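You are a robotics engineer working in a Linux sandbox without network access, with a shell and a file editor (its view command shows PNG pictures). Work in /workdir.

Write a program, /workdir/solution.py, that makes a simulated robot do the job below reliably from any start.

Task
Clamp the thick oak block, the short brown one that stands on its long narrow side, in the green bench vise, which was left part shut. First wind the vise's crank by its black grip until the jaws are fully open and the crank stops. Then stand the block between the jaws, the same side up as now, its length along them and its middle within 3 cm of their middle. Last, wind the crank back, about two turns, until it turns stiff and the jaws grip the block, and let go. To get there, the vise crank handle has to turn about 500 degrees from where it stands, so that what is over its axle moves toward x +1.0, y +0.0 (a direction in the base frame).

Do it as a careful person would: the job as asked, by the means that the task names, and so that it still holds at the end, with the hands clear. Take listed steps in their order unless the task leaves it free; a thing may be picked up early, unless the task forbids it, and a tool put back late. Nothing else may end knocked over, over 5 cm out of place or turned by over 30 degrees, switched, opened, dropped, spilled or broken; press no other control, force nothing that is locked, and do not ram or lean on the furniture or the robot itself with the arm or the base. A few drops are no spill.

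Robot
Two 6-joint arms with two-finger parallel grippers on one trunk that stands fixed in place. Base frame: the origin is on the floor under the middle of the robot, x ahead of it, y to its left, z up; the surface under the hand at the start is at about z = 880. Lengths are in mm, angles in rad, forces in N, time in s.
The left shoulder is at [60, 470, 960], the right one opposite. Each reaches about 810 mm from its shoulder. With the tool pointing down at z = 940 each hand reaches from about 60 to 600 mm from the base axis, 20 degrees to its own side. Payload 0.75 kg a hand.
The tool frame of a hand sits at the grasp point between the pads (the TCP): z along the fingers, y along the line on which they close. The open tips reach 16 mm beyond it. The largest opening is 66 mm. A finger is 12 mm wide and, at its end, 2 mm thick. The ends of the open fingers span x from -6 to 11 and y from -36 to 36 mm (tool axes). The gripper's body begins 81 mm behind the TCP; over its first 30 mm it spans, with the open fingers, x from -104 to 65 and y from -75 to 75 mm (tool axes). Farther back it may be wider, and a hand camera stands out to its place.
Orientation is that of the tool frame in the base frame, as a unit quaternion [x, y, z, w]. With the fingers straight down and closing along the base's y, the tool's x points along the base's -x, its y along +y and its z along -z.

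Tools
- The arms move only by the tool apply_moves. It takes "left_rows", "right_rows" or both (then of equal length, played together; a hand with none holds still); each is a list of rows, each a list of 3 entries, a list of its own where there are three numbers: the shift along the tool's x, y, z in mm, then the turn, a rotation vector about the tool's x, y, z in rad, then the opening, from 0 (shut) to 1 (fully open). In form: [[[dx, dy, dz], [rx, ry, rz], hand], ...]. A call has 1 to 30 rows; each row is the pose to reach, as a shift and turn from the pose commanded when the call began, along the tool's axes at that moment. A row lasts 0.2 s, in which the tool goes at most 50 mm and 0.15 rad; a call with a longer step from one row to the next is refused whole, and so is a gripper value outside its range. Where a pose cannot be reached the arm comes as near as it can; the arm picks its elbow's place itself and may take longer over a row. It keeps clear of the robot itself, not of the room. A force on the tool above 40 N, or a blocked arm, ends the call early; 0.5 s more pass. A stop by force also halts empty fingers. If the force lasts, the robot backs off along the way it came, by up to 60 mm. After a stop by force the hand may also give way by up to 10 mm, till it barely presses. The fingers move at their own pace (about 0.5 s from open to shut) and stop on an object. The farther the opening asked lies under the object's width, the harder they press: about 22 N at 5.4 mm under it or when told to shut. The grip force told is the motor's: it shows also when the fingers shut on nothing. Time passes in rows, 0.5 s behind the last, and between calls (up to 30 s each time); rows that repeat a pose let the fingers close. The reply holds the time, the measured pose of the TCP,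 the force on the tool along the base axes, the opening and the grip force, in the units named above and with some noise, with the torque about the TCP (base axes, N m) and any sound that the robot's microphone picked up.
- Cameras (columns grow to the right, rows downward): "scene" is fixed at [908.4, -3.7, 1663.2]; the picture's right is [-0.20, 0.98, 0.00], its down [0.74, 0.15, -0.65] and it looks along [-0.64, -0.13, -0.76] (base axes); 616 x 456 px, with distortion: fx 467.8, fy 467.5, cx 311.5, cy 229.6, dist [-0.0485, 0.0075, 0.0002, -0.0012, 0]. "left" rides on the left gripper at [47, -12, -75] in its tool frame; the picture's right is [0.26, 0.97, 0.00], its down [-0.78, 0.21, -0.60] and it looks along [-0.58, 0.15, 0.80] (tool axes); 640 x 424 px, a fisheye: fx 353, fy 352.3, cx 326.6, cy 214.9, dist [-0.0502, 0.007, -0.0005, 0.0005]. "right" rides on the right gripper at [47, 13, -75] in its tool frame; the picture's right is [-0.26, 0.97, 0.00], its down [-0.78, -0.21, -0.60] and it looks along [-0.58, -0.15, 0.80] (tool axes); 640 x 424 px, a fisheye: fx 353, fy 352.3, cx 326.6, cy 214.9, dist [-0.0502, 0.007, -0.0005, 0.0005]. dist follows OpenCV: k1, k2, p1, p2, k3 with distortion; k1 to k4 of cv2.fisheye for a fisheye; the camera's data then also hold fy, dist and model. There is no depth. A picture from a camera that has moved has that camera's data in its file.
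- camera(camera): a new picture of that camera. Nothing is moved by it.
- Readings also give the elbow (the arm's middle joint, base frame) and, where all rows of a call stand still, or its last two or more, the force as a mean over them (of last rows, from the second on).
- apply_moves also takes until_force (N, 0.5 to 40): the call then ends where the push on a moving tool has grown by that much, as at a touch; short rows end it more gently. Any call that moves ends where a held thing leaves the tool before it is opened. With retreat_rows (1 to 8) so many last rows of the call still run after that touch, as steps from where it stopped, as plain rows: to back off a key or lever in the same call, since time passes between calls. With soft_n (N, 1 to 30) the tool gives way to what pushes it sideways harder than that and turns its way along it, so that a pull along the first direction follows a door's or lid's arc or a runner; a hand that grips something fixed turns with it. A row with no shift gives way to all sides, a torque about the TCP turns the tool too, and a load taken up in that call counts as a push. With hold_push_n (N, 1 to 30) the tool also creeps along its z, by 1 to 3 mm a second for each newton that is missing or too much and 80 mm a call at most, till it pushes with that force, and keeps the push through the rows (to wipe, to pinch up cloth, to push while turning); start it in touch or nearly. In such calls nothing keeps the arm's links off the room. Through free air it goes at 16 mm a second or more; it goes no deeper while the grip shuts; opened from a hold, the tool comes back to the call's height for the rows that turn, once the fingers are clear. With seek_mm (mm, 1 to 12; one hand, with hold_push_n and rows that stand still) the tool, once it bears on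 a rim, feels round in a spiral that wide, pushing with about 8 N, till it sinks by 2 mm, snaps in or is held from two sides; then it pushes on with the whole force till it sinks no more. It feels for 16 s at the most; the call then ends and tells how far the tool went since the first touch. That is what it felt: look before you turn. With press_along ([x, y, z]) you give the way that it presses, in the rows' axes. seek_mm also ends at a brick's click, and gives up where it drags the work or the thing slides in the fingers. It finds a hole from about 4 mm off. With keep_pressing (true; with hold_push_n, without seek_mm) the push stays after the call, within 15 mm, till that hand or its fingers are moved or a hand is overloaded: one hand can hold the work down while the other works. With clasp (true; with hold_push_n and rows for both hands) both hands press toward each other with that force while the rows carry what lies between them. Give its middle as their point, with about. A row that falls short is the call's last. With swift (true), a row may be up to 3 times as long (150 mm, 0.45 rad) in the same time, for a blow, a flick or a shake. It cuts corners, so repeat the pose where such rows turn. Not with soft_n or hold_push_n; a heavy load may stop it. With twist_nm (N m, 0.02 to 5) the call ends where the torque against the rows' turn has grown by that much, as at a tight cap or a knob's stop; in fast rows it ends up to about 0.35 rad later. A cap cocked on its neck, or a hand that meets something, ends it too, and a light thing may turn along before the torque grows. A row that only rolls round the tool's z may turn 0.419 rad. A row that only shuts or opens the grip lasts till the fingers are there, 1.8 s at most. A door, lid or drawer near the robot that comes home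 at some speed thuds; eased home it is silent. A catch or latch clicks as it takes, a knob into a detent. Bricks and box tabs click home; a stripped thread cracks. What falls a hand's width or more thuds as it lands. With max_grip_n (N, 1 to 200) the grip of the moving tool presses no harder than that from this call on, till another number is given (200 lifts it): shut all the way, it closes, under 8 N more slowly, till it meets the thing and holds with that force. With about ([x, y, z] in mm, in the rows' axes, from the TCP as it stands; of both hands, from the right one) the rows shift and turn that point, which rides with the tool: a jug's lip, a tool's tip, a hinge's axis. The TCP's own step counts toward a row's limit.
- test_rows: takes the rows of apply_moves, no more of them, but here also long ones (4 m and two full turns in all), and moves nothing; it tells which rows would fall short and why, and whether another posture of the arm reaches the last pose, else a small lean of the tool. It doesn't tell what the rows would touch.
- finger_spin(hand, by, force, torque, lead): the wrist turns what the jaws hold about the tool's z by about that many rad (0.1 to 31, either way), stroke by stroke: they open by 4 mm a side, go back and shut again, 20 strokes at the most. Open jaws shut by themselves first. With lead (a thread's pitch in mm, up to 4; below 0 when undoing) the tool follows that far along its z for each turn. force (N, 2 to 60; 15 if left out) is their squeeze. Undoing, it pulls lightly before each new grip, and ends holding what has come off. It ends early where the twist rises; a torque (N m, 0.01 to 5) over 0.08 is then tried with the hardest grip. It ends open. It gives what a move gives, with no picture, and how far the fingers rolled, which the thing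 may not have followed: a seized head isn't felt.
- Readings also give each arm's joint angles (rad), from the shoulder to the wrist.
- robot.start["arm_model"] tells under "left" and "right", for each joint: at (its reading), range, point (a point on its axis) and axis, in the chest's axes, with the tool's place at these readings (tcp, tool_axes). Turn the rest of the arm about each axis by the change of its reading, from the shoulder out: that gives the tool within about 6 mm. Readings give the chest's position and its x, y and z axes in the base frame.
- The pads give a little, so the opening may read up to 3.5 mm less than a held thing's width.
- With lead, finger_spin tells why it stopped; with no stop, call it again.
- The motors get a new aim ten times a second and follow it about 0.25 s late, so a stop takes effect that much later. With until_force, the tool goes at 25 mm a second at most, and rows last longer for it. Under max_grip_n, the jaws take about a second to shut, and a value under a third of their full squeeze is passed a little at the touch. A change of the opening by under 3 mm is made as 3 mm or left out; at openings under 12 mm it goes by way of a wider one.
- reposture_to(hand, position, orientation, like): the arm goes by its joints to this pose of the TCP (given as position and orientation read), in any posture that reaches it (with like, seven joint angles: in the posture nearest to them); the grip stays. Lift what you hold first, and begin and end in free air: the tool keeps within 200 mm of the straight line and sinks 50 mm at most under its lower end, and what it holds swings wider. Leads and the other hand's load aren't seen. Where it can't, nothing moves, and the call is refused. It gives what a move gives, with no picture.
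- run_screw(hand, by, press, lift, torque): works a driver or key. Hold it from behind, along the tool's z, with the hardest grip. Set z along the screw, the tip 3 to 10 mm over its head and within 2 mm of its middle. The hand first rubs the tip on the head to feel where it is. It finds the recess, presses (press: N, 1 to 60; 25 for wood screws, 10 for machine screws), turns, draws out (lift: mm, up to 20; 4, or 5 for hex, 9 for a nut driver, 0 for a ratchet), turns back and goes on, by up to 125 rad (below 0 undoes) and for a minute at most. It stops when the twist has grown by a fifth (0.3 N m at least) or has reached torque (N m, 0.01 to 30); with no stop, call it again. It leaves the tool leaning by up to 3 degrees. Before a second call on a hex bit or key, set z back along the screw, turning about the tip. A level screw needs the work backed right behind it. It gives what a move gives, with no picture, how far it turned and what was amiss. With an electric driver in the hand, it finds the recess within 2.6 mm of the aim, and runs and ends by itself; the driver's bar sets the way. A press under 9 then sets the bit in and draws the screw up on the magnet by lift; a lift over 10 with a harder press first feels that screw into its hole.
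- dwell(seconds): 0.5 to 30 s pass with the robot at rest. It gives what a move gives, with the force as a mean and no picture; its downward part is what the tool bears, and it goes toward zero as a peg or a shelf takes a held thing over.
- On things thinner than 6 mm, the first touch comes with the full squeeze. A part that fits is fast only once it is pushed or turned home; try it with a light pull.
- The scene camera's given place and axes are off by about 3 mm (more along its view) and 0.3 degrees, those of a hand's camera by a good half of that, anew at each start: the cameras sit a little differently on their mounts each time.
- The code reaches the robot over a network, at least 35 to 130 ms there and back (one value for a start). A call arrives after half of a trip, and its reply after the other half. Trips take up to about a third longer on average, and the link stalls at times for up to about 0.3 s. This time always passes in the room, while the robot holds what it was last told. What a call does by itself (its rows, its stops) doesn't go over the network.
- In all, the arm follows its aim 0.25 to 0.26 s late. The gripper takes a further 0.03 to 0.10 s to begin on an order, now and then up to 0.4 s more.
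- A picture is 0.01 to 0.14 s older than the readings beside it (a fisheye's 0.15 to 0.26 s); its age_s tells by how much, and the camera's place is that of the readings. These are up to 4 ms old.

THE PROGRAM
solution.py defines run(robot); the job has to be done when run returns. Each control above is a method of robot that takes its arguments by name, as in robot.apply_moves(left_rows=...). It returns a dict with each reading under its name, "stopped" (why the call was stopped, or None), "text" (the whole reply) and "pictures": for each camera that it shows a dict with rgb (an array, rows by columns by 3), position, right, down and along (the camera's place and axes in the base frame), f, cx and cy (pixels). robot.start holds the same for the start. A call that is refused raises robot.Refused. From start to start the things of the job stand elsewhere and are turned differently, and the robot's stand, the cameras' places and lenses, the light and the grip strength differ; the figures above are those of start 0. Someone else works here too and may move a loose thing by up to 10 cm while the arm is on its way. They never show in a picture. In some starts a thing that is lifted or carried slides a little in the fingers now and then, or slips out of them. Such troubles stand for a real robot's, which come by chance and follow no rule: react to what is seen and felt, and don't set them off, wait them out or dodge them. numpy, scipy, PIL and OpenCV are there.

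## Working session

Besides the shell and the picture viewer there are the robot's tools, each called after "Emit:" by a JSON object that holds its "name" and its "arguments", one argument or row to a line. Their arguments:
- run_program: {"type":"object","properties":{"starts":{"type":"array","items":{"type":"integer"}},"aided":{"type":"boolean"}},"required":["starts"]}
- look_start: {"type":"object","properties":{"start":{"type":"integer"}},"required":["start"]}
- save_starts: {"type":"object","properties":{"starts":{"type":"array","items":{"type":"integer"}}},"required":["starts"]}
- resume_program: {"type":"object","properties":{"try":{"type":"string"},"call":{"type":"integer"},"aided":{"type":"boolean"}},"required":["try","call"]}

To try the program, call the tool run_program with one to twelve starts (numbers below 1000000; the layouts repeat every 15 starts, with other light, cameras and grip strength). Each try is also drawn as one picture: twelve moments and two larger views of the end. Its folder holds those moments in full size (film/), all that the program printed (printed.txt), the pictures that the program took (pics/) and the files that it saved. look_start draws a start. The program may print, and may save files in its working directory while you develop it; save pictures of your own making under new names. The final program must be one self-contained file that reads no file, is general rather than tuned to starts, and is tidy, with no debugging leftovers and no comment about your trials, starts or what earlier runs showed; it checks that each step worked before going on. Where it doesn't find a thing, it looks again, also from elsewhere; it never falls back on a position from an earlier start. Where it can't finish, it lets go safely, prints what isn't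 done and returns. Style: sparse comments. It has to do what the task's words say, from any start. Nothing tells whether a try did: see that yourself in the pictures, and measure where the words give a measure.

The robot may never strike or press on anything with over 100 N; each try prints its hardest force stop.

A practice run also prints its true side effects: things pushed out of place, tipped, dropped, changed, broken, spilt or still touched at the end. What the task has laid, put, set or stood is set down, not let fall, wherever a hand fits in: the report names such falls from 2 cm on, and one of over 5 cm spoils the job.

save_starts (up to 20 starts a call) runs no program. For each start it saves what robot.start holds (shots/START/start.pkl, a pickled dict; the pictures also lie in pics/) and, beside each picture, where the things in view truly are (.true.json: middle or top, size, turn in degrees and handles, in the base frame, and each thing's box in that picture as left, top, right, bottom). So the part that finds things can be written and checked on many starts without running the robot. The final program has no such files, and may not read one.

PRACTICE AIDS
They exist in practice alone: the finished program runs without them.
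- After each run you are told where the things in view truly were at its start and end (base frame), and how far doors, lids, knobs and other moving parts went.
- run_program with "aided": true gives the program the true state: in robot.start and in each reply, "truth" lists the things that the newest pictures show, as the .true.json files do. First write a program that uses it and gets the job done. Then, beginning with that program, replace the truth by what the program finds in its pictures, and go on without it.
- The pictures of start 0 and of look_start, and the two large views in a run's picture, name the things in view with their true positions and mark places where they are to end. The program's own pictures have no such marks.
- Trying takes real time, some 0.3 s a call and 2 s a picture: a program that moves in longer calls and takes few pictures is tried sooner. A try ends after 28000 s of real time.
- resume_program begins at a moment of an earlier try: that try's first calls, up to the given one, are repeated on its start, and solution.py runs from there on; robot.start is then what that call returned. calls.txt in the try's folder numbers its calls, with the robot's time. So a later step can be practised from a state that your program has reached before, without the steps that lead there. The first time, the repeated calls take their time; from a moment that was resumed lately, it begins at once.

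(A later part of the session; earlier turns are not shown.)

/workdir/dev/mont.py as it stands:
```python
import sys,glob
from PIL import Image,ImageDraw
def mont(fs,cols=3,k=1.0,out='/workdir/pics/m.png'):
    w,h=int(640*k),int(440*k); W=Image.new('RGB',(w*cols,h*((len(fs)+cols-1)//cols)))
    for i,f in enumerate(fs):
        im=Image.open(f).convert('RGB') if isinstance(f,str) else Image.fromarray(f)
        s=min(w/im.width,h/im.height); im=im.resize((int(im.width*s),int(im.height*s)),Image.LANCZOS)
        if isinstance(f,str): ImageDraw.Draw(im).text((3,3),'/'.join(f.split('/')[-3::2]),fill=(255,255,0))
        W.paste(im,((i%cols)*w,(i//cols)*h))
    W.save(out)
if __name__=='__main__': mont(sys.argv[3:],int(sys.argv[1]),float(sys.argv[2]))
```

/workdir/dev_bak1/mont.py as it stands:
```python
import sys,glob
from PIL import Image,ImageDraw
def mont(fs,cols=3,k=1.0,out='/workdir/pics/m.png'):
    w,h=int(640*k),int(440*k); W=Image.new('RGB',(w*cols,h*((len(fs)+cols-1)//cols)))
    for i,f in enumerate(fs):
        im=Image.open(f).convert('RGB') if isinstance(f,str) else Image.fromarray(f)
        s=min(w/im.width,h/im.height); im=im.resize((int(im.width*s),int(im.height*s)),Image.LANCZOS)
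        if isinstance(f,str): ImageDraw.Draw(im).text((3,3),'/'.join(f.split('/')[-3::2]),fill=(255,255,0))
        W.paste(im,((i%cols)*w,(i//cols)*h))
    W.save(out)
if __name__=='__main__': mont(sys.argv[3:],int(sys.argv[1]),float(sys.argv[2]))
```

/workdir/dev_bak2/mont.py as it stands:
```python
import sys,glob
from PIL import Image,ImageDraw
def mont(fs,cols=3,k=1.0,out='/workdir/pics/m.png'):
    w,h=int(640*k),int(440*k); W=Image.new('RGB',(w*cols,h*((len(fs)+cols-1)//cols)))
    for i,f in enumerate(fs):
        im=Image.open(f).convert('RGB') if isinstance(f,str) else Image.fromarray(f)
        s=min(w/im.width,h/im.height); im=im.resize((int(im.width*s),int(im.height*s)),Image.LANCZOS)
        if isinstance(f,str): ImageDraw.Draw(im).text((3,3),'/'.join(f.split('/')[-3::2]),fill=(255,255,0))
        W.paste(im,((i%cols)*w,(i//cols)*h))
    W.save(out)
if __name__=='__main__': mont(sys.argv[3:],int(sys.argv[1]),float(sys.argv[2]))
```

Emit:
{"name": "run_program", "arguments": {
  "starts": [2,4],
  "aided": true
}}

```text
start 2: the program ran to its end; ended at 478 s after 276 calls; force stops 5, the hardest at 40 N; side effects: none; picture: runs/011_start2/film.png
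truly, at the start (base frame, mm): vise crank handle middle [358.0, -59.0, 925.0], turned to 500.0 degrees (shut 0.0, open 2880.0); oak corner block middle [710.0, -237.0, 922.0], turned 0.0 degrees; vise jaws top [370.0, -203.0, 960.0], turned 180.0 degrees; vise sliding jaw middle [370.0, -175.0, 960.0], slid to 8.3 (shut 0.0, open 48.0)
truly, at the end (base frame, mm): vise crank handle middle [363.0, -63.0, 958.0], turned to 740.4 degrees (shut 0.0, open 2880.0); oak corner block middle [371.0, -201.0, 1003.0], turned 0.0 degrees; wood glue bottle middle [370.0, -670.0, 962.0], turned 160.0 degrees; vise sliding jaw middle [370.0, -179.0, 960.0], slid to 12.3 (shut 0.0, open 48.0); masking tape roll middle [310.0, -810.0, 898.0], turned 0.0 degrees
truly, parts that move: vise crank handle turns from 0 (shut) to 2880 (open) degrees: 500 at the start, -0 to 740.4 on the way, 740.4 at the end; vise sliding jaw slides from 0 (shut) to 48 (open) mm: 8.3 at the start, 0 to 12.3 on the way, 12.3 at the end
0.7  1.7  5.7] [-1.1 -0.1  1.4]
  take 705.39 70 18.53 off [0.9 1.  0. ] [ 0.7  0.5  1.5 -1.7 -0.9  1.6]
    sent 708 done 705.3 lead 3.1 push 7 F 10 [ 8.1 -3.5  4.2] 19.1 [ 4.1 -0.  -1.3] 705.0
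    sent 711 done 704.5 lead 6.9 push 17 F 23 [ 17.9 -13.6   2.7] 18.8 [ 9.   0.3 -3. ] 704.3
    sent 714 done 706.5 lead 7.9 push 18 F 25 [ 19.2 -16.1   1.5] 18.6 [10.4  0.4 -3.8] 706.1
    sent 717 done 709.8 lead 7.6 push 19 F 25 [ 19.7 -14.5   2.5] 18.5 [10.1  0.2 -3.8] 709.4
    sent 720 done 713.2 lead 7.2 push 18 F 25 [ 18.7 -16.2   2.5] 18.4 [ 9.7  0.3 -3.4] 712.9
    sent 723 done 716.5 lead 6.9 push 17 F 21 [ 16.8 -13.    1.4] 18.4 [ 9.4 -0.1 -3.1] 716.3
    sent 726 done 719.9 lead 6.5 push 17 F 21 [ 16.5 -12.7   2.3] 18.4 [ 9.   0.1 -2.5] 719.7
    sent 729 done 723.2 lead 6.2 push 15 F 20 [ 15.1 -12.6   2. ] 18.4 [ 8.7 -0.3 -2.4] 723.0
    sent 732 done 726.1 lead 6.2 push 16 F 20 [ 15.7 -12.7   2.1] 18.4 [ 8.9 -0.1 -2. ] 725.9
    sent 735 done 728.3 lead 7.1 push 16 F 21 [ 15.6 -13.7   1.7] 18.3 [10.2 -0.1 -1.9] 728.3
    sent 738 done 731.3 lead 7.1 push 17 F 23 [ 16.9 -15.2   1.2] 18.3 [10.4 -0.2 -1.6] 731.0
    sent 741 done 734.4 lead 7.0 push 20 F 28 [ 19.6 -19.5   0.5] 18.3 [10.4  0.  -1.4] 734.0
    sent 744 done 736.7 lead 7.7 push 18 F 26 [ 18.3 -19.    0.2] 18.3 [11.3 -0.1 -0.6] 736.3
    sent 747 done 738.3 lead 9.1 push 21 F 30 [ 21.2 -21.1   1.7] 18.1 [13.3 -0.   0. ] 737.9
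    sent 750 done 740.1 lead 10.3 push 23 F 35 [ 23.9 -26.2  -0.7] 18.1 [14.9  0.2  0.7] 739.3
left REPLY ['stopped in row 2 (left hand): the force on the tool passed its limit at 40 N (the readings are from after the stop); the commanded pose is now the measured one']
    sent 753 done 741.2 lead 12.2 push -1 F 6 [-0.2 -5.5 -1.3] 18.1 [0. 0. 0.] 740.4
  sight 37 m 0.49 n 157 grip 0.56 ang 740.6 (was 741.2) true 740.4 err [12.   3.7  3.4] [-0.7  0.5  1.7]
WOUND 740.58
  align 38 left m 0.41 n 123 ang 741 [17.1  1.7  8.3] [-1.2  0.5  1.6]
  held 38 left m 0.38 c 0.33 n 73 w 1.00 rel [ -5.   -0.7 120.8] [ 0.2 -0.1 -1. ] true [ -6.3  -1.  123. ] 0.0 sd [2.7 0.6 0.9] [0.5 2.8 1.9] moved [ 0.7 -5.  -1.7]
  align 39 scene m 0.45 n 148 ang 741 [-1.4  0.1  2.5] [-0.   0.1 -0. ]
  held 39 scene m 0.53 c 2.30 n 38 w 0.78 rel [ -5.9  -0.9 120.9] [0.2 0.1 0.4] true [ -6.3  -1.  123. ] 0.0 sd [1.1 0.5 0.6] [0.5 1.4 0.9] moved [ 0.2 -0.9  0.1]
standing [-5.9 -0.9 -1.6]
The block is clamped in the vise.
reposture [ 0.4 -0.1  1.9 -1.   0.2  0.6] [ 0.4 -0.1  1.9 -1.   0.2  0.5] None

start 4: the program ran to its end; ended at 297 s after 137 calls; force stops 0; side effects: none; picture: runs/011_start4/film.png
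truly, at the start (base frame, mm): vise crank handle middle [295.0, 211.0, 925.0], turned to 500.0 degrees (shut 0.0, open 2880.0); oak corner block middle [560.0, 267.0, 922.0], turned 45.0 degrees; vise sliding jaw middle [385.0, 138.0, 960.0], slid to 8.3 (shut 0.0, open 48.0)
truly, at the end (base frame, mm): vise crank handle middle [298.0, 226.0, 959.0], turned to 0.0 degrees (shut 0.0, open 2880.0); oak corner block middle [560.0, 267.0, 922.0], turned 45.0 degrees; vise jaws top [400.0, 124.0, 960.0], turned -135.0 degrees; vise sliding jaw middle [379.0, 144.0, 960.0], slid to 0.0 (shut 0.0, open 48.0)
truly, parts that move: vise crank handle turns from 0 (shut) to 2880 (open) degrees: 500 at the start, -0 to 500 on the way, 0 at the end; vise sliding jaw slides from 0 (shut) to 48 (open) mm: 8.3 at the start, 0 to 8.3 on the way, 0 at the end
, 922.0]
  align 20 left m 0.43 n 123 ang 0 [-10.5   2.6   2.4] [-0.2  2.7  3.2]
  cand 20 left c 0.63 m 0.42 n 83 [570.2 258.8 919.7] 45.0 true [560.0, 267.0, 922.0]
  cand 20 left c 0.37 m 0.26 n 86 [566.3 262.6 923.4] 38.74 true [560.0, 267.0, 922.0]
  cand 20 left c -0.08 m 0.16 n 74 [562.1 258.7 919.1] 75.8 true [560.0, 267.0, 922.0]
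plan merit,side,tilt,turn,lean,share,ease,gap 0.44 left 5.0 -1.57 10 0 0.32 25.23 10.0
  block 21 left s 19.1 m 0.27 c 0.86 n 130 wood 0.34 [553.9 272.7 916.4] [ 0.8  2.4 47.9] true [560.0, 267.0, 922.0] 45.0
  cand 22 scene c 1.94 m 0.55 n 53 [569.8 258.8 922.3] 45.25 true [560.0, 267.0, 922.0]
  cand 22 scene c 1.86 m 0.54 n 53 [569.3 258.8 921.2] 44.36 true [560.0, 267.0, 922.0]
  cand 22 scene c -0.04 m 0.20 n 54 [592.2 249.7 922. ] 67.86 true [560.0, 267.0, 922.0]
  align 23 left m 0.45 n 185 ang 0 [-16.9  12.6  -1.9] [0.7 3.1 3.3]
  cand 23 left c 0.02 m 0.34 n 49 [690.1 521.1 933.6] 46.01 true [560.0, 267.0, 922.0]
  cand 23 left c -0.25 m 0.11 n 99 [542.6 270.9 924.4] 74.23 true [560.0, 267.0, 922.0]
  align 24 left m 0.42 n 125 ang 0 [-10.5   1.6   2.2] [-0.3  2.6  3.2]
  cand 24 left c 0.66 m 0.43 n 82 [570.  259.3 920.2] 45.1 true [560.0, 267.0, 922.0]
  cand 24 left c 0.38 m 0.26 n 88 [566.4 263.  922.6] 38.82 true [560.0, 267.0, 922.0]
  cand 24 left c 0.10 m 0.21 n 66 [582.4 254.5 920.2] 83.19 true [560.0, 267.0, 922.0]
plan merit,side,tilt,turn,lean,share,ease,gap 0.44 left 5.0 -1.57 10 0 0.32 25.24 10.0
  block 25 left s 17.6 m 0.26 c 0.87 n 130 wood 0.34 [552.8 273.  917. ] [ 1.   2.4 48.3] true [560.0, 267.0, 922.0] 45.0
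  cand 26 scene c 1.90 m 0.54 n 53 [569.8 258.8 922.3] 45.27 true [560.0, 267.0, 922.0]
  cand 26 scene c 1.81 m 0.53 n 53 [569.3 258.8 921.2] 44.4 true [560.0, 267.0, 922.0]
  cand 26 scene c 0.21 m 0.38 n 52 [550.9 237.6 927.3] 44.53 true [560.0, 267.0, 922.0]
  align 27 left m 0.45 n 186 ang 0 [-17.   12.4  -2. ] [0.8 3.  3.3]
  cand 27 left c 0.02 m 0.33 n 49 [694.3 525.1 932.2] 46.05 true [560.0, 267.0, 922.0]
  cand 27 left c -0.28 m 0.11 n 100 [540.7 271.5 925.9] 74.71 true [560.0, 267.0, 922.0]
  align 28 left m 0.43 n 121 ang 0 [-11.6   3.2   3.3] [-0.3  3.   2.9]
  cand 28 left c 0.66 m 0.41 n 81 [570.  258.9 920.2] 45.24 true [560.0, 267.0, 922.0]
  cand 28 left c 0.36 m 0.26 n 88 [565.1 263.2 923.5] 38.47 true [560.0, 267.0, 922.0]
  cand 28 left c 0.06 m 0.20 n 65 [582.7 254.2 920.1] 83.18 true [560.0, 267.0, 922.0]
Not done: no standing block was found that a hand can take
```

```bash
cd /workdir/runs; ls; cat 011_start4/printed.txt | grep -v '^    sent' | head -120
```

```text
002_start0
003_start0
003_start1
004_start0
004_start1
005_start0
006_start1
007_start0
008_start1
008_start13
008_start14
008_start3
009_start14
011_start2
011_start4
vise scene (array([408.5, 114.7, 877.9]), np.float64(134.9069512146999), np.float64(60.788570702542266), np.float64(0.45605969369255833), 182)
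crank arm left {1: np.float64(3.7426400795641372), -1: np.float64(4.224505432636311)}
reposture [ 1.3 -0.6  2.6  1.4 -0.2 -1. ] [ 1.3 -0.6  2.6  1.3 -0.2 -1. ] None
  sight 1 m 0.42 n 195 grip 0.25 ang 499.8 (was 500.0) true 500.0 err [-11.7   1.1  -7.9] [-2.4  4.3  0.1]
  sight 1 m 0.42 n 196 grip 0.26 ang 499.9 (was 500.0) true 500.0 err [-12.2   1.4  -7.7] [-2.3  4.4  0.2]
  sight 1 m 0.42 n 196 grip 0.26 ang 499.9 (was 500.0) true 500.0 err [-12.2   1.4  -7.7] [-2.3  4.4  0.2]
  TAKE FAILED (60, np.float64(-0.08726646259971815)) 66.0
  sight 2 m 0.50 n 196 grip 0.52 ang 500.2 (was 500.0) true 500.0 err [13.3 13.7  0.9] [-1.5  2.   5. ]
  sight 3 m 0.53 n 214 grip 0.45 ang 500.2 (was 500.2) true 500.0 err [ 2.9 15.7 -7. ] [0.8 3.3 3.9]
  take 500.16 50 25.0 off [-0.4 -1.5  0.3] [ 0.8 -0.1  2.8 -0.6 -0.5  0.9]
  sight 4 m 0.48 n 154 grip 0.73 ang 437.2 (was 438.0) true 437.0 err [  0.5   9.4 -17.5] [-0.6  4.5  0.9]
  sight 5 m 0.55 n 201 grip 0.77 ang 437.3 (was 437.2) true 437.0 err [  1.   10.2 -12. ] [-0.7  5.   1.4]
  take 437.31 80 -48.03 off [0.2 1.7 0.9] [ 1.5 -0.   2.8  0.9 -1.2 -1.1]
  sight 6 m 0.47 n 152 grip 0.19 ang 318.2 (was 318.0) true 318.9 err [  1.3  10.3 -17.1] [-1.6  4.2  0.5]
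  sight 6 m 0.47 n 153 grip 0.20 ang 318.2 (was 318.0) true 318.9 err [  1.3  10.3 -17.1] [-1.6  4.2  0.5]
  sight 6 m 0.47 n 153 grip 0.20 ang 318.2 (was 318.0) true 318.9 err [  1.3  10.3 -17.1] [-1.6  4.2  0.5]
  TAKE FAILED (60, np.float64(-1.622361049423664)) 66.0
  sight 7 m 0.46 n 173 grip 0.34 ang 318.4 (was 318.0) true 318.9 err [ -8.5  -2.9 -10.2] [-2.   4.  -1.1]
  sight 8 m 0.47 n 191 grip 0.38 ang 318.5 (was 318.4) true 318.9 err [-4.   6.3 -8.7] [-1.6  4.6  0.2]
  take 318.49 70 -47.95 off [ 1.3 -0.1 -1.5] [ 0.7 -0.5  2.8  0.5 -0.5 -1.1]
  sight 9 m 0.53 n 245 grip 0.62 ang 214.4 (was 217.1) true 214.6 err [ -6.4  10.4 -10.2] [-2.1  4.   2.3]
  take 214.4 50 -37.11 off [ 0.7 -0.1 -0.9] [ 1.   0.   2.8  0.8 -0.7 -1. ]
  sight 10 m 0.38 n 234 grip 0.23 ang 103.2 (was 96.8) true 89.0 err [  0.6  10.6 -17.3] [-2.8  3.8  0.7]
  sight 10 m 0.42 n 234 grip 0.27 ang 89.2 (was 96.8) true 89.0 err [  2.2  11.2 -16.9] [-2.7  3.9  0.8]
  sight 11 m 0.38 n 247 grip 0.33 ang 89.6 (was 89.2) true 89.0 err [  0.    9.5 -11.4] [-2.9  4.1  1. ]
  take 89.6 50 -81.8 off [1.3 1.5 1.2] [ 1.7  0.2  2.5  1.7 -1.4 -1.8]
  sight 12 m 0.62 n 126 grip 0.67 ang 25.3 (was 25.1) true 25.0 err [-4.   5.1 -8.7] [-1.2  4.6 -0.5]
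  take 25.3 80 -25.11 off [ 1.4 -0.1  1.4] [ 1.2 -0.5  2.8  0.7 -0.7 -0.9]
  sight 13 m 0.65 n 168 grip 0.69 ang 0.2 (was -10.8) true 0.0 err [ 7.9 15.6 -7.3] [-0.5  4.1  2.9]
WOUND 0.17
reposture [ 0.2 -1.   2.6 -1.4  0.2  1.5] [ 0.2 -1.1  2.6 -1.4  0.2  1.5] None
  cand 14 scene c 1.95 m 0.53 n 53 [569.8 258.8 922.4] 45.33 true [560.0, 267.0, 922.0]
  cand 14 scene c 1.82 m 0.53 n 53 [569.9 258.8 922.4] 44.46 true [560.0, 267.0, 922.0]
  cand 14 scene c 0.20 m 0.38 n 52 [551.1 237.9 927.2] 44.39 true [560.0, 267.0, 922.0]
plan merit,side,tilt,turn,lean,share,ease,gap 0.44 left 5.0 -1.57 10 0 0.32 25.24 10.0
  block 15 left s 18.8 m 0.27 c 0.91 n 130 wood 0.34 [552.9 273.4 917.1] [ 0.9  2.4 47.9] true [560.0, 267.0, 922.0] 45.0
  cand 16 scene c 1.91 m 0.54 n 53 [569.8 258.8 922.3] 44.76 true [560.0, 267.0, 922.0]
  cand 16 scene c 1.71 m 0.51 n 53 [569.9 258.9 922.3] 45.65 true [560.0, 267.0, 922.0]
  cand 16 scene c 0.28 m 0.38 n 52 [551.6 238.8 927. ] 44.14 true [560.0, 267.0, 922.0]
plan merit,side,tilt,turn,lean,share,ease,gap 0.44 left 5.0 -1.57 10 0 0.32 25.23 10.0
  block 17 left s 18.5 m 0.27 c 0.89 n 129 wood 0.34 [552.9 273.3 916.7] [ 0.7  2.4 47.8] true [560.0, 267.0, 922.0] 45.0
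  cand 18 scene c 1.87 m 0.54 n 53 [569.8 258.8 922.3] 44.8 true [560.0, 267.0, 922.0]
  cand 18 scene c 0.34 m 0.30 n 53 [551.2 243.1 923.8] 52.42 true [560.0, 267.0, 922.0]
  cand 18 scene c 0.24 m 0.38 n 52 [552.  239.2 926.8] 44.11 true [560.0, 267.0, 922.0]
  align 19 left m 0.47 n 179 ang 0 [-16.5  12.5  -1.5] [0.7 3.  3. ]
  cand 19 left c 0.32 m 0.37 n 48 [673.  507.  940.3] 46.12 true [560.0, 267.0, 922.0]
  cand 19 left c -0.05 m 0.16 n 41 [417.5 176.1 924.9] 130.38 true [560.0, 267.0, 922.0]
  cand 19 left c -0.07 m 0.29 n 106 [537.  278.  914.3] 48.77 true [560.0, 267.0, 922.0]
  align 20 left m 0.43 n 123 ang 0 [-10.5   2.6   2.4] [-0.2  2.7  3.2]
  cand 20 left c 0.63 m 0.42 n 83 [570.2 258.8 919.7] 45.0 true [560.0, 267.0, 922.0]
  cand 20 left c 0.37 m 0.26 n 86 [566.3 262.6 923.4] 38.74 true [560.0, 267.0, 922.0]
  cand 20 left c -0.08 m 0.16 n 74 [562.1 258.7 919.1] 75.8 true [560.0, 267.0, 922.0]
plan merit,side,tilt,turn,lean,share,ease,gap 0.44 left 5.0 -1.57 10 0 0.32 25.23 10.0
  block 21 left s 19.1 m 0.27 c 0.86 n 130 wood 0.34 [553.9 272.7 916.4] [ 0.8  2.4 47.9] true [560.0, 267.0, 922.0] 45.0
  cand 22 scene c 1.94 m 0.55 n 53 [569.8 258.8 922.3] 45.25 true [560.0, 267.0, 922.0]
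  cand 22 scene c 1.86 m 0.54 n 53 [569.3 258.8 921.2] 44.36 true [560.0, 267.0, 922.0]
  cand 22 scene c -0.04 m 0.20 n 54 [592.2 249.7 922. ] 67.86 true [560.0, 267.0, 922.0]
  align 23 left m 0.45 n 185 ang 0 [-16.9  12.6  -1.9] [0.7 3.1 3.3]
  cand 23 left c 0.02 m 0.34 n 49 [690.1 521.1 933.6] 46.01 true [560.0, 267.0, 922.0]
  cand 23 left c -0.25 m 0.11 n 99 [542.6 270.9 924.4] 74.23 true [560.0, 267.0, 922.0]
  align 24 left m 0.42 n 125 ang 0 [-10.5   1.6   2.2] [-0.3  2.6  3.2]
  cand 24 left c 0.66 m 0.43 n 82 [570.  259.3 920.2] 45.1 true [560.0, 267.0, 922.0]
  cand 24 left c 0.38 m 0.26 n 88 [566.4 263.  922.6] 38.82 true [560.0, 267.0, 922.0]
  cand 24 left c 0.10 m 0.21 n 66 [582.4 254.5 920.2] 83.19 true [560.0, 267.0, 922.0]
plan merit,side,tilt,turn,lean,share,ease,gap 0.44 left 5.0 -1.57 10 0 0.32 25.24 10.0
  block 25 left s 17.6 m 0.26 c 0.87 n 130 wood 0.34 [552.8 273.  917. ] [ 1.   2.4 48.3] true [560.0, 267.0, 922.0] 45.0
  cand 26 scene c 1.90 m 0.54 n 53 [569.8 258.8 922.3] 45.27 true [560.0, 267.0, 922.0]
  cand 26 scene c 1.81 m 0.53 n 53 [569.3 258.8 921.2] 44.4 true [560.0, 267.0, 922.0]
  cand 26 scene c 0.21 m 0.38 n 52 [550.9 237.6 927.3] 44.53 true [560.0, 267.0, 922.0]
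  align 27 left m 0.45 n 186 ang 0 [-17.   12.4  -2. ] [0.8 3.  3.3]
  cand 27 left c 0.02 m 0.33 n 49 [694.3 525.1 932.2] 46.05 true [560.0, 267.0, 922.0]
  cand 27 left c -0.28 m 0.11 n 100 [540.7 271.5 925.9] 74.71 true [560.0, 267.0, 922.0]
  align 28 left m 0.43 n 121 ang 0 [-11.6   3.2   3.3] [-0.3  3.   2.9]
  cand 28 left c 0.66 m 0.41 n 81 [570.  258.9 920.2] 45.24 true [560.0, 267.0, 922.0]
  cand 28 left c 0.36 m 0.26 n 88 [565.1 263.2 923.5] 38.47 true [560.0, 267.0, 922.0]
  cand 28 left c 0.06 m 0.20 n 65 [582.7 254.2 920.1] 83.18 true [560.0, 267.0, 922.0]
Not done: no standing block was found that a hand can take
```

```bash
cd /workdir/runs; cat 011_start2/printed.txt | grep -v '^    sent' | cut -c1-260
```

```text
vise scene (array([ 367.1, -195.2,  883.4]), np.float64(89.56578187134878), np.float64(51.5416664923319), np.float64(0.4488116396582842), 164)
crank arm left {1: np.float64(4.148553144581586), -1: np.float64(4.3873209710567)}
reposture [ 0.8  0.3  1.8 -0.8 -0.2  0.4] [ 0.8  0.4  1.8 -0.8 -0.2  0.4] None
  sight 1 m 0.43 n 152 grip 0.45 ang 501.1 (was 500.0) true 500.0 err [17.   3.6  1.4] [-0.2 -0.2  3.2]
  sight 2 m 0.45 n 147 grip 0.60 ang 500.5 (was 501.1) true 500.0 err [13.7  2.7  1.6] [-0.1 -0.2  2.9]
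  take 500.55 80 -20.0 off [-0.2  0.1 -1. ] [ 0.9  0.6  2.  -0.8 -1.   0. ]
  sight 3 m 0.51 n 201 grip 0.63 ang 390.1 (was 389.9) true 390.0 err [13.3  3.   3.6] [-0.3  0.5  2.2]
  take 390.1 80 -14.86 off [ 0.3 -0.3  1.1] [ 0.8  0.3  1.9 -1.1 -0.8  0.5]
  sight 4 m 0.46 n 279 grip 0.70 ang 263.5 (was 269.8) true 264.4 err [13.6  8.2  1.3] [ 0.1 -0.2  2.5]
  take 263.54 60 -89.82 off [-0.3 -0.6 -1.1] [ 0.8  0.7  1.8 -0.3 -0.9 -1.4]
  sight 5 m 0.35 n 205 grip 0.49 ang 145.4 (was 143.9) true 144.7 err [13.3  4.6  1. ] [-0.1 -0.3  2.8]
  take 145.36 80 -8.89 off [-1.  -0.4 -0.8] [ 0.8  0.6  2.  -0.8 -1.   0.2]
left REPLY ['stopped in row 7 (left hand): the force on the tool passed its limit at 40 N (the readings are from after the stop); the commanded pose is now the measured one']
  sight 6 m 0.41 n 282 grip 0.41 ang 77.0 (was 63.2) true 77.1 err [13.5  1.5  3.6] [-1.2 -0.1  2.4]
  sight 7 m 0.47 n 175 grip 0.73 ang 77.1 (was 77.0) true 77.1 err [14.3  4.4  0.4] [-0.1  0.6  2.8]
  take 77.15 70 -76.99 off [ 0.6 -0.2 -0.5] [ 1.   0.4  2.1 -0.2 -0.9 -1.2]
  sight 8 m 0.62 n 133 grip 0.76 ang 38.5 (was 38.0) true 38.0 err [13.6  4.   2.3] [-0.4  0.6  2.1]
  take 38.51 80 -37.98 off [ 0.8 -0.6 -1.6] [ 0.9  0.3  2.  -0.9 -0.8 -0. ]
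left REPLY ['stopped in row 2 (left hand): the force on the tool passed its limit at 40 N (the readings are from after the stop); the commanded pose is now the measured one']
  sight 9 m 0.70 n 138 grip 0.78 ang -0.1 (was 0.4) true 0.0 err [12.4  3.   3.9] [-0.8  0.1  1.9]
WOUND -0.08
reposture [ 0.3 -0.1  1.8 -0.8  0.2  0.6] [ 0.3 -0.   1.8 -0.8  0.2  0.5] None
  cand 10 scene c 1.58 m 0.46 n 59 [ 707.  -237.9  923.9] 0.42 true [710.0, -237.0, 922.0]
  cand 10 scene c 1.54 m 0.45 n 61 [ 707.1 -237.7  924.1] -179.85 true [710.0, -237.0, 922.0]
  cand 10 scene c 1.53 m 0.46 n 59 [ 701.1 -238.8  917.2] 0.34 true [710.0, -237.0, 922.0]
plan merit,side,tilt,turn,lean,share,ease,gap 0.46 right 45.0 -1.57 0 0 0.35 29.65 2.43
  block 11 right s 45.3 m 0.53 c 1.86 n 112 wood 1.00 [ 710.9 -239.7  915. ] [ 0.9  1.2 -0.6] true [710.0, -237.0, 922.0] 0.0
  block 12 right s 38.6 m 0.58 c 0.74 n 85 wood 1.00 [ 714.5 -243.3  916.8] [ 0.6  1.3 -0.8] true [710.0, -237.0, 922.0] 0.0
grasp off [ 1.5 -1.3 -1.3] [ 714.5 -243.3  916.8] [ 0.4  0.9  0.8 -0.4  0.8  0.6] lead [-3.2 -1.8  3.5]
post True [ 254.9    7.2 1086.9] [ 1.2  0.   1.7 -0.2  0.7  0. ]
fold [ 0.4  0.7  0.9 -0.4  0.9  0.6] [-21.6  -9.3  32.1] [20.5  8.2  2.6]
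carry [ 1.  -0.1 -3.3] [ 1.2 -0.1  8.5] [ 0.4  0.8  0.8 -0.4  0.9  0.6] [-31.8 -14.7  -9. ] 37.6 [701.0, -244.0, 946.0]
carry [-2.   3.6  1.5] [-10.9  -4.1  30.5] [ 0.4  0.5  0.8 -0.3  1.1  0.5] [32.  13.   8.2] 37.6 [647.0, -265.0, 1091.0]
carry [-0.  -0.5 -0.9] [1.4 0.1 4.9] [ 1.  -0.1  1.7 -0.7  1.2  1.2] [ -8.5 -12.5 -13.6] 37.6 [365.0, -190.0, 1089.0]
  align 13 left m 0.38 n 344 ang -1 [ 1.8  3.7 -4.7] [-0.2  1.4  0.5]
  held 13 left m 0.55 c 1.63 n 101 w 1.00 rel [  4.1   4.3 209.8] [-5.1 -0.7  0.6] true [  5.   5. 209.] 1.0 sd [1.3 0.7 0.4] [0.4 1.5 0.6] moved [-4.3  4.8  5.2]
  align 14 scene m 0.41 n 161 ang -0 [-1.   0.2  2.5] [-0.   0.1 -0. ]
  held 14 scene m 0.57 c 1.53 n 30 w 1.00 rel [  5.3   4.8 210. ] [-5.  -0.   0.7] true [  6.   5. 209.] 0.0 sd [0.8 0.5 0.4] [0.3 1.1 0.6] moved [-0.5  1.2  0.2]
over 83.0 [ 6.1  9.  10.8]
  align 15 left m 0.37 n 345 ang -1 [ 2.   3.5 -4.8] [-0.2  1.3  0.4]
  held 15 left m 0.54 c 1.58 n 99 w 1.00 rel [ -2.7  -0.9 205.4] [ 0.1 -0.5 -0.1] true [ -2.   0. 204.] 0.0 sd [1.2 0.7 0.4] [0.4 1.2 0.6] moved [ 0.5 -1.8 -1. ]
  align 16 scene m 0.44 n 167 ang -0 [-1.1  0.2  2.5] [-0.   0.1 -0. ]
  held 16 scene m 0.51 c 1.42 n 30 w 0.97 rel [ -1.8  -0.5 205.5] [ 0.2 -0.2 -0.1] true [ -2.   0. 205.] 0.0 sd [0.9 0.5 0.4] [0.3 1.  0.6] moved [-0.4  0.9  0.1]
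over 83.0 [2.1 0.6 0.3]
  align 17 left m 0.35 n 327 ang -2 [ 2.6  4.3 -6.1] [0.2 1.2 0.4]
  held 17 left m 0.60 c 1.57 n 96 w 1.00 rel [ -0.1  -1.2 188.7] [ 0.   0.3 -0.4] true [  0.   0. 186.] 0.0 sd [1.3 0.7 0.4] [0.4 1.2 0.6] moved [ 0.3 -0.1  1.1]
  align 18 scene m 0.44 n 156 ang -0 [-1.1  0.3  2.5] [-0.   0.1 -0. ]
  held 18 scene m 0.50 c 1.39 n 31 w 0.97 rel [  0.5  -0.9 188.7] [ 0.1  0.4 -0.4] true [  1.   0. 186.] 0.0 sd [0.9 0.5 0.4] [0.4 0.9 0.5] moved [-0.2  0.6  0.1]
over 64.0 [1.2 1.2 2.5]
down 51.0 [0.2 1.3 0.9] [-0.5 -1.5  1.9] [4.2 6.  4.6] [369.0, -193.0, 1052.0]
down 38 [-0.7  1.4  1.2] [ 0.1 -2.7  0.7] [2.2 4.5 5.4] [368.0, -193.0, 1039.0]
  align 19 left m 0.41 n 263 ang -1 [ 1.6  3.9 -4.8] [-0.1  1.6  0.4]
  held 19 left m 0.47 c 1.77 n 78 w 0.97 rel [ -1.6   0.1 147.8] [-0.5 -0.5  0.3] true [  0.   1. 147.] 0.0 sd [1.5 0.8 0.5] [0.4 1.  0.7] moved [-0.6 -1.1 -2. ]
  align 20 scene m 0.46 n 154 ang -1 [-1.   0.2  2.6] [-0.   0.1 -0. ]
  held 20 scene m 0.56 c 1.67 n 28 w 1.00 rel [ -0.9   0.3 147.9] [-0.4 -0.6  0.4] true [  0.   1. 147.] 0.0 sd [0.9 0.6 0.5] [0.4 0.8 0.6] moved [-0.3  0.8  0.1]
down 25 [-0.3 -0.8  0.4] [-0.5 -2.  -1.6] [0.2 3.6 5.5] [369.0, -195.0, 1027.0]
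down 15 [ 0.4 -1.5 -0.1] [-0.9 -0.6 -1.5] [-2.2 -2.9  0.4] [370.0, -195.0, 1017.0]
down 5 [ 0.8 -0.6  0.1] [-1.5  0.1 -1.7] [1.9 0.6 3.9] [370.0, -194.0, 1007.0]
lower [ 0.6 -0.8  1.2] [-1.4  0.2 -2.8] [0.1 1.7 6.5] [370.0, -194.0, 1003.0]
lower [ 1.6 -0.2  0.7] [-2.1 -0.6 -7.4] [ 0.9  5.7 12.1] [371.0, -194.0, 1003.0]
lower [3.6 0.2 0.4] [ -3.7  -1.  -12.2] [ 1.5  6.8 18. ] [372.0, -193.0, 1003.0]
  align 21 left m 0.40 n 267 ang -1 [ 1.8  4.  -4.8] [-0.1  1.6  0.4]
  held 21 left m 0.45 c 1.43 n 67 w 1.00 rel [ -0.3  -1.8 122.7] [0.2 0.5 0.5] true [  2.  -1. 122.] 1.0 sd [1.7 0.8 0.7] [0.6 1.2 0.7] moved [-0.3 -0.1 -0.3]
  align 22 scene m 0.44 n 146 ang -1 [-1.   0.1  2.8] [-0.   0.1 -0. ]
  held 22 scene m 0.62 c 1.80 n 25 w 1.00 rel [  0.8  -1.5 122.8] [0.3 0.  0.6] true [  1.  -1. 123.] 1.0 sd [1.  0.6 0.6] [0.5 0.9 0.7] moved [-0.4  1.1  0.1]
seated [1.5 0.8 0.3]
  align 23 left m 0.41 n 264 ang -1 [ 1.8  4.1 -4.9] [-0.1  1.6  0.3]
  held 23 left m 0.45 c 1.64 n 109 w 1.00 rel [ -0.3  -1.4 122.6] [-0.1  0.8  0.2] true [  1.  -1. 122.] 0.0 sd [1.6 0.8 0.5] [0.4 0.8 0.7] moved [ 1.4 -0.3  0.1]
  align 24 scene m 0.44 n 161 ang -1 [-1.1  0.2  2.8] [-0.   0.1 -0. ]
  held 24 scene m 0.63 c 2.07 n 35 w 1.00 rel [  0.8  -1.  122.7] [-0.1  0.6  0.4] true [  1.  -1. 122.] 0.0 sd [0.8 0.5 0.3] [0.3 0.7 0.5] moved [-0.3  1.1  0.2]
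standing [ 0.8 -1.   0.2]
reposture [ 0.9  0.1  1.8 -0.8 -0.2  0.7] [ 0.9  0.1  1.8 -0.8 -0.2  0.7] None
  sight 25 m 0.55 n 123 grip 0.54 ang -0.2 (was -0.1) true 0.0 err [14.  -1.3  6.1] [-0.9 -0.1  1.9]
  sight 26 m 0.59 n 169 grip 0.62 ang -0.1 (was -0.2) true 0.0 err [11.9  2.   4.7] [-0.7  0.2  1.8]
  take -0.13 80 30.08 off [-0.5  0.2  0.4] [ 0.7  0.4  1.7 -1.3 -1.   1.5]
  sight 27 m 0.41 n 283 grip 0.61 ang 117.1 (was 118.6) true 115.7 err [11.1 -1.5  6. ] [-1.3  1.2  2.5]
  take 117.12 60 31.38 off [ 0.5  1.5 -0.2] [ 0.8  0.5  1.8 -1.6 -0.9  1.6]
  sight 28 m 0.43 n 165 grip 0.58 ang 219.1 (was 226.4) true 221.0 err [14.3  3.4  5.1] [-0.8 -1.7  2. ]
  take 219.12 70 -1.43 off [ 0.  -0.1 -0.4] [ 0.7  0.7  1.6 -1.3 -0.8  0.8]
left REPLY ['stopped in row 7 (left hand): the force on the tool passed its limit at 40 N (the readings are from after the stop); the commanded pose is now the measured one']
  sight 29 m 0.45 n 198 grip 0.62 ang 263.3 (was 262.5) true 264.2 err [13.5  2.4  4. ] [-0.2 -0.7  1.3]
  sight 30 m 0.43 n 280 grip 0.71 ang 264.5 (was 263.3) true 264.2 err [10.9  2.5  4.9] [-1.5  0.4  0.8]
  take 264.54 70 21.72 off [-0.3 -0.8 -0. ] [ 0.6  0.8  1.3 -1.6 -1.   1.6]
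left REPLY ['stopped in row 3 (left hand): the force on the tool passed its limit at 40 N (the readings are from after the stop); the commanded pose is now the measured one']
  sight 31 m 0.43 n 205 grip 0.59 ang 298.7 (was 298.0) true 298.2 err [11.7  4.8  3.5] [-0.8  0.9  1.8]
  sight 32 m 0.41 n 204 grip 0.61 ang 299.1 (was 298.7) true 298.2 err [12.2  4.9  2.9] [-0.8  1.3  1.9]
  take 299.14 70 -13.72 off [-0.3  0.2  0.3] [ 0.7  0.5  1.5 -1.5 -0.7  1. ]
  sight 33 m 0.37 n 250 grip 0.35 ang 403.9 (was 400.8) true 403.4 err [13.1  1.2  5.8] [-1.2  0.9  1.9]
  take 403.86 70 34.19 off [ 0.2  1.2 -0.2] [ 0.8  0.4  1.8 -1.5 -0.9  1.7]
  sight 34 m 0.42 n 249 grip 0.46 ang 519.8 (was 520.1) true 519.6 err [11.3  3.6  3.3] [-0.7  0.4  1.6]
  take 519.78 60 4.9 off [ 1.2  0.2 -0.3] [ 0.8  0.6  1.8 -1.4 -0.7  1. ]
  sight 35 m 0.47 n 210 grip 0.71 ang 638.5 (was 637.5) true 638.6 err [12.3  5.9  2. ] [0.2 0.3 1.4]
  reach off left [ 1.1 -0.1  3.4] lead [ 0.3 -1.  23.3]
  take 638.47 60 -52.52 off [ 1.1 -0.1  3.4] [ 0.8  0.5  1.7 -0.9 -0.4 -0.3]
  sight 36 m 0.57 n 171 grip 0.65 ang 705.4 (was 701.5) true 705.4 err [10.7  1.7  5.7] [-1.1 -0.1  1.4]
  take 705.39 70 18.53 off [0.9 1.  0. ] [ 0.7  0.5  1.5 -1.7 -0.9  1.6]
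left REPLY ['stopped in row 2 (left hand): the force on the tool passed its limit at 40 N (the readings are from after the stop); the commanded pose is now the measured one']
  sight 37 m 0.49 n 157 grip 0.56 ang 740.6 (was 741.2) true 740.4 err [12.   3.7  3.4] [-0.7  0.5  1.7]
WOUND 740.58
  align 38 left m 0.41 n 123 ang 741 [17.1  1.7  8.3] [-1.2  0.5  1.6]
  held 38 left m 0.38 c 0.33 n 73 w 1.00 rel [ -5.   -0.7 120.8] [ 0.2 -0.1 -1. ] true [ -6.3  -1.  123. ] 0.0 sd [2.7 0.6 0.9] [0.5 2.8 1.9] moved [ 0.7 -5.  -1.7]
  align 39 scene m 0.45 n 148 ang 741 [-1.4  0.1  2.5] [-0.   0.1 -0. ]
  held 39 scene m 0.53 c 2.30 n 38 w 0.78 rel [ -5.9  -0.9 120.9] [0.2 0.1 0.4] true [ -6.3  -1.  123. ] 0.0 sd [1.1 0.5 0.6] [0.5 1.4 0.9] moved [ 0.2 -0.9  0.1]
standing [-5.9 -0.9 -1.6]
The block is clamped in the vise.
reposture [ 0.4 -0.1  1.9 -1.   0.2  0.6] [ 0.4 -0.1  1.9 -1.   0.2  0.5] None
```

```bash
cd /workdir/runs/011_start4; ls | head -80 | tr '\n' ' '; python3 /workdir/dev/mont.py 3 0.9 o001_left.jpg o006_left.jpg o010_left.jpg o015_left.jpg o020_left.jpg o014_scene.jpg
```

```text
calls.txt film film.png k001_left.pkl k002_left.pkl k003_left.pkl k004_left.pkl k005_left.pkl k006_left.pkl k007_left.pkl k008_left.pkl k009_left.pkl k010_left.pkl k011_left.pkl k012_left.pkl k013_left.pkl k014_scene.pkl k015_left.pkl k016_scene.pkl k017_left.pkl k018_scene.pkl k019_left.pkl k020_left.pkl k021_left.pkl k022_scene.pkl k023_left.pkl k024_left.pkl k025_left.pkl k026_scene.pkl k027_left.pkl k028_left.pkl o001_left.jpg o002_left.jpg o003_left.jpg o004_left.jpg o005_left.jpg o006_left.jpg o007_left.jpg o008_left.jpg o009_left.jpg o010_left.jpg o011_left.jpg o012_left.jpg o013_left.jpg o014_scene.jpg o015_left.jpg o016_scene.jpg o017_left.jpg o018_scene.jpg o019_left.jpg o020_left.jpg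 o021_left.jpg o022_scene.jpg o023_left.jpg o024_left.jpg o025_left.jpg o026_scene.jpg o027_left.jpg o028_left.jpg pics printed.txt rec.pkl solution.py 
```

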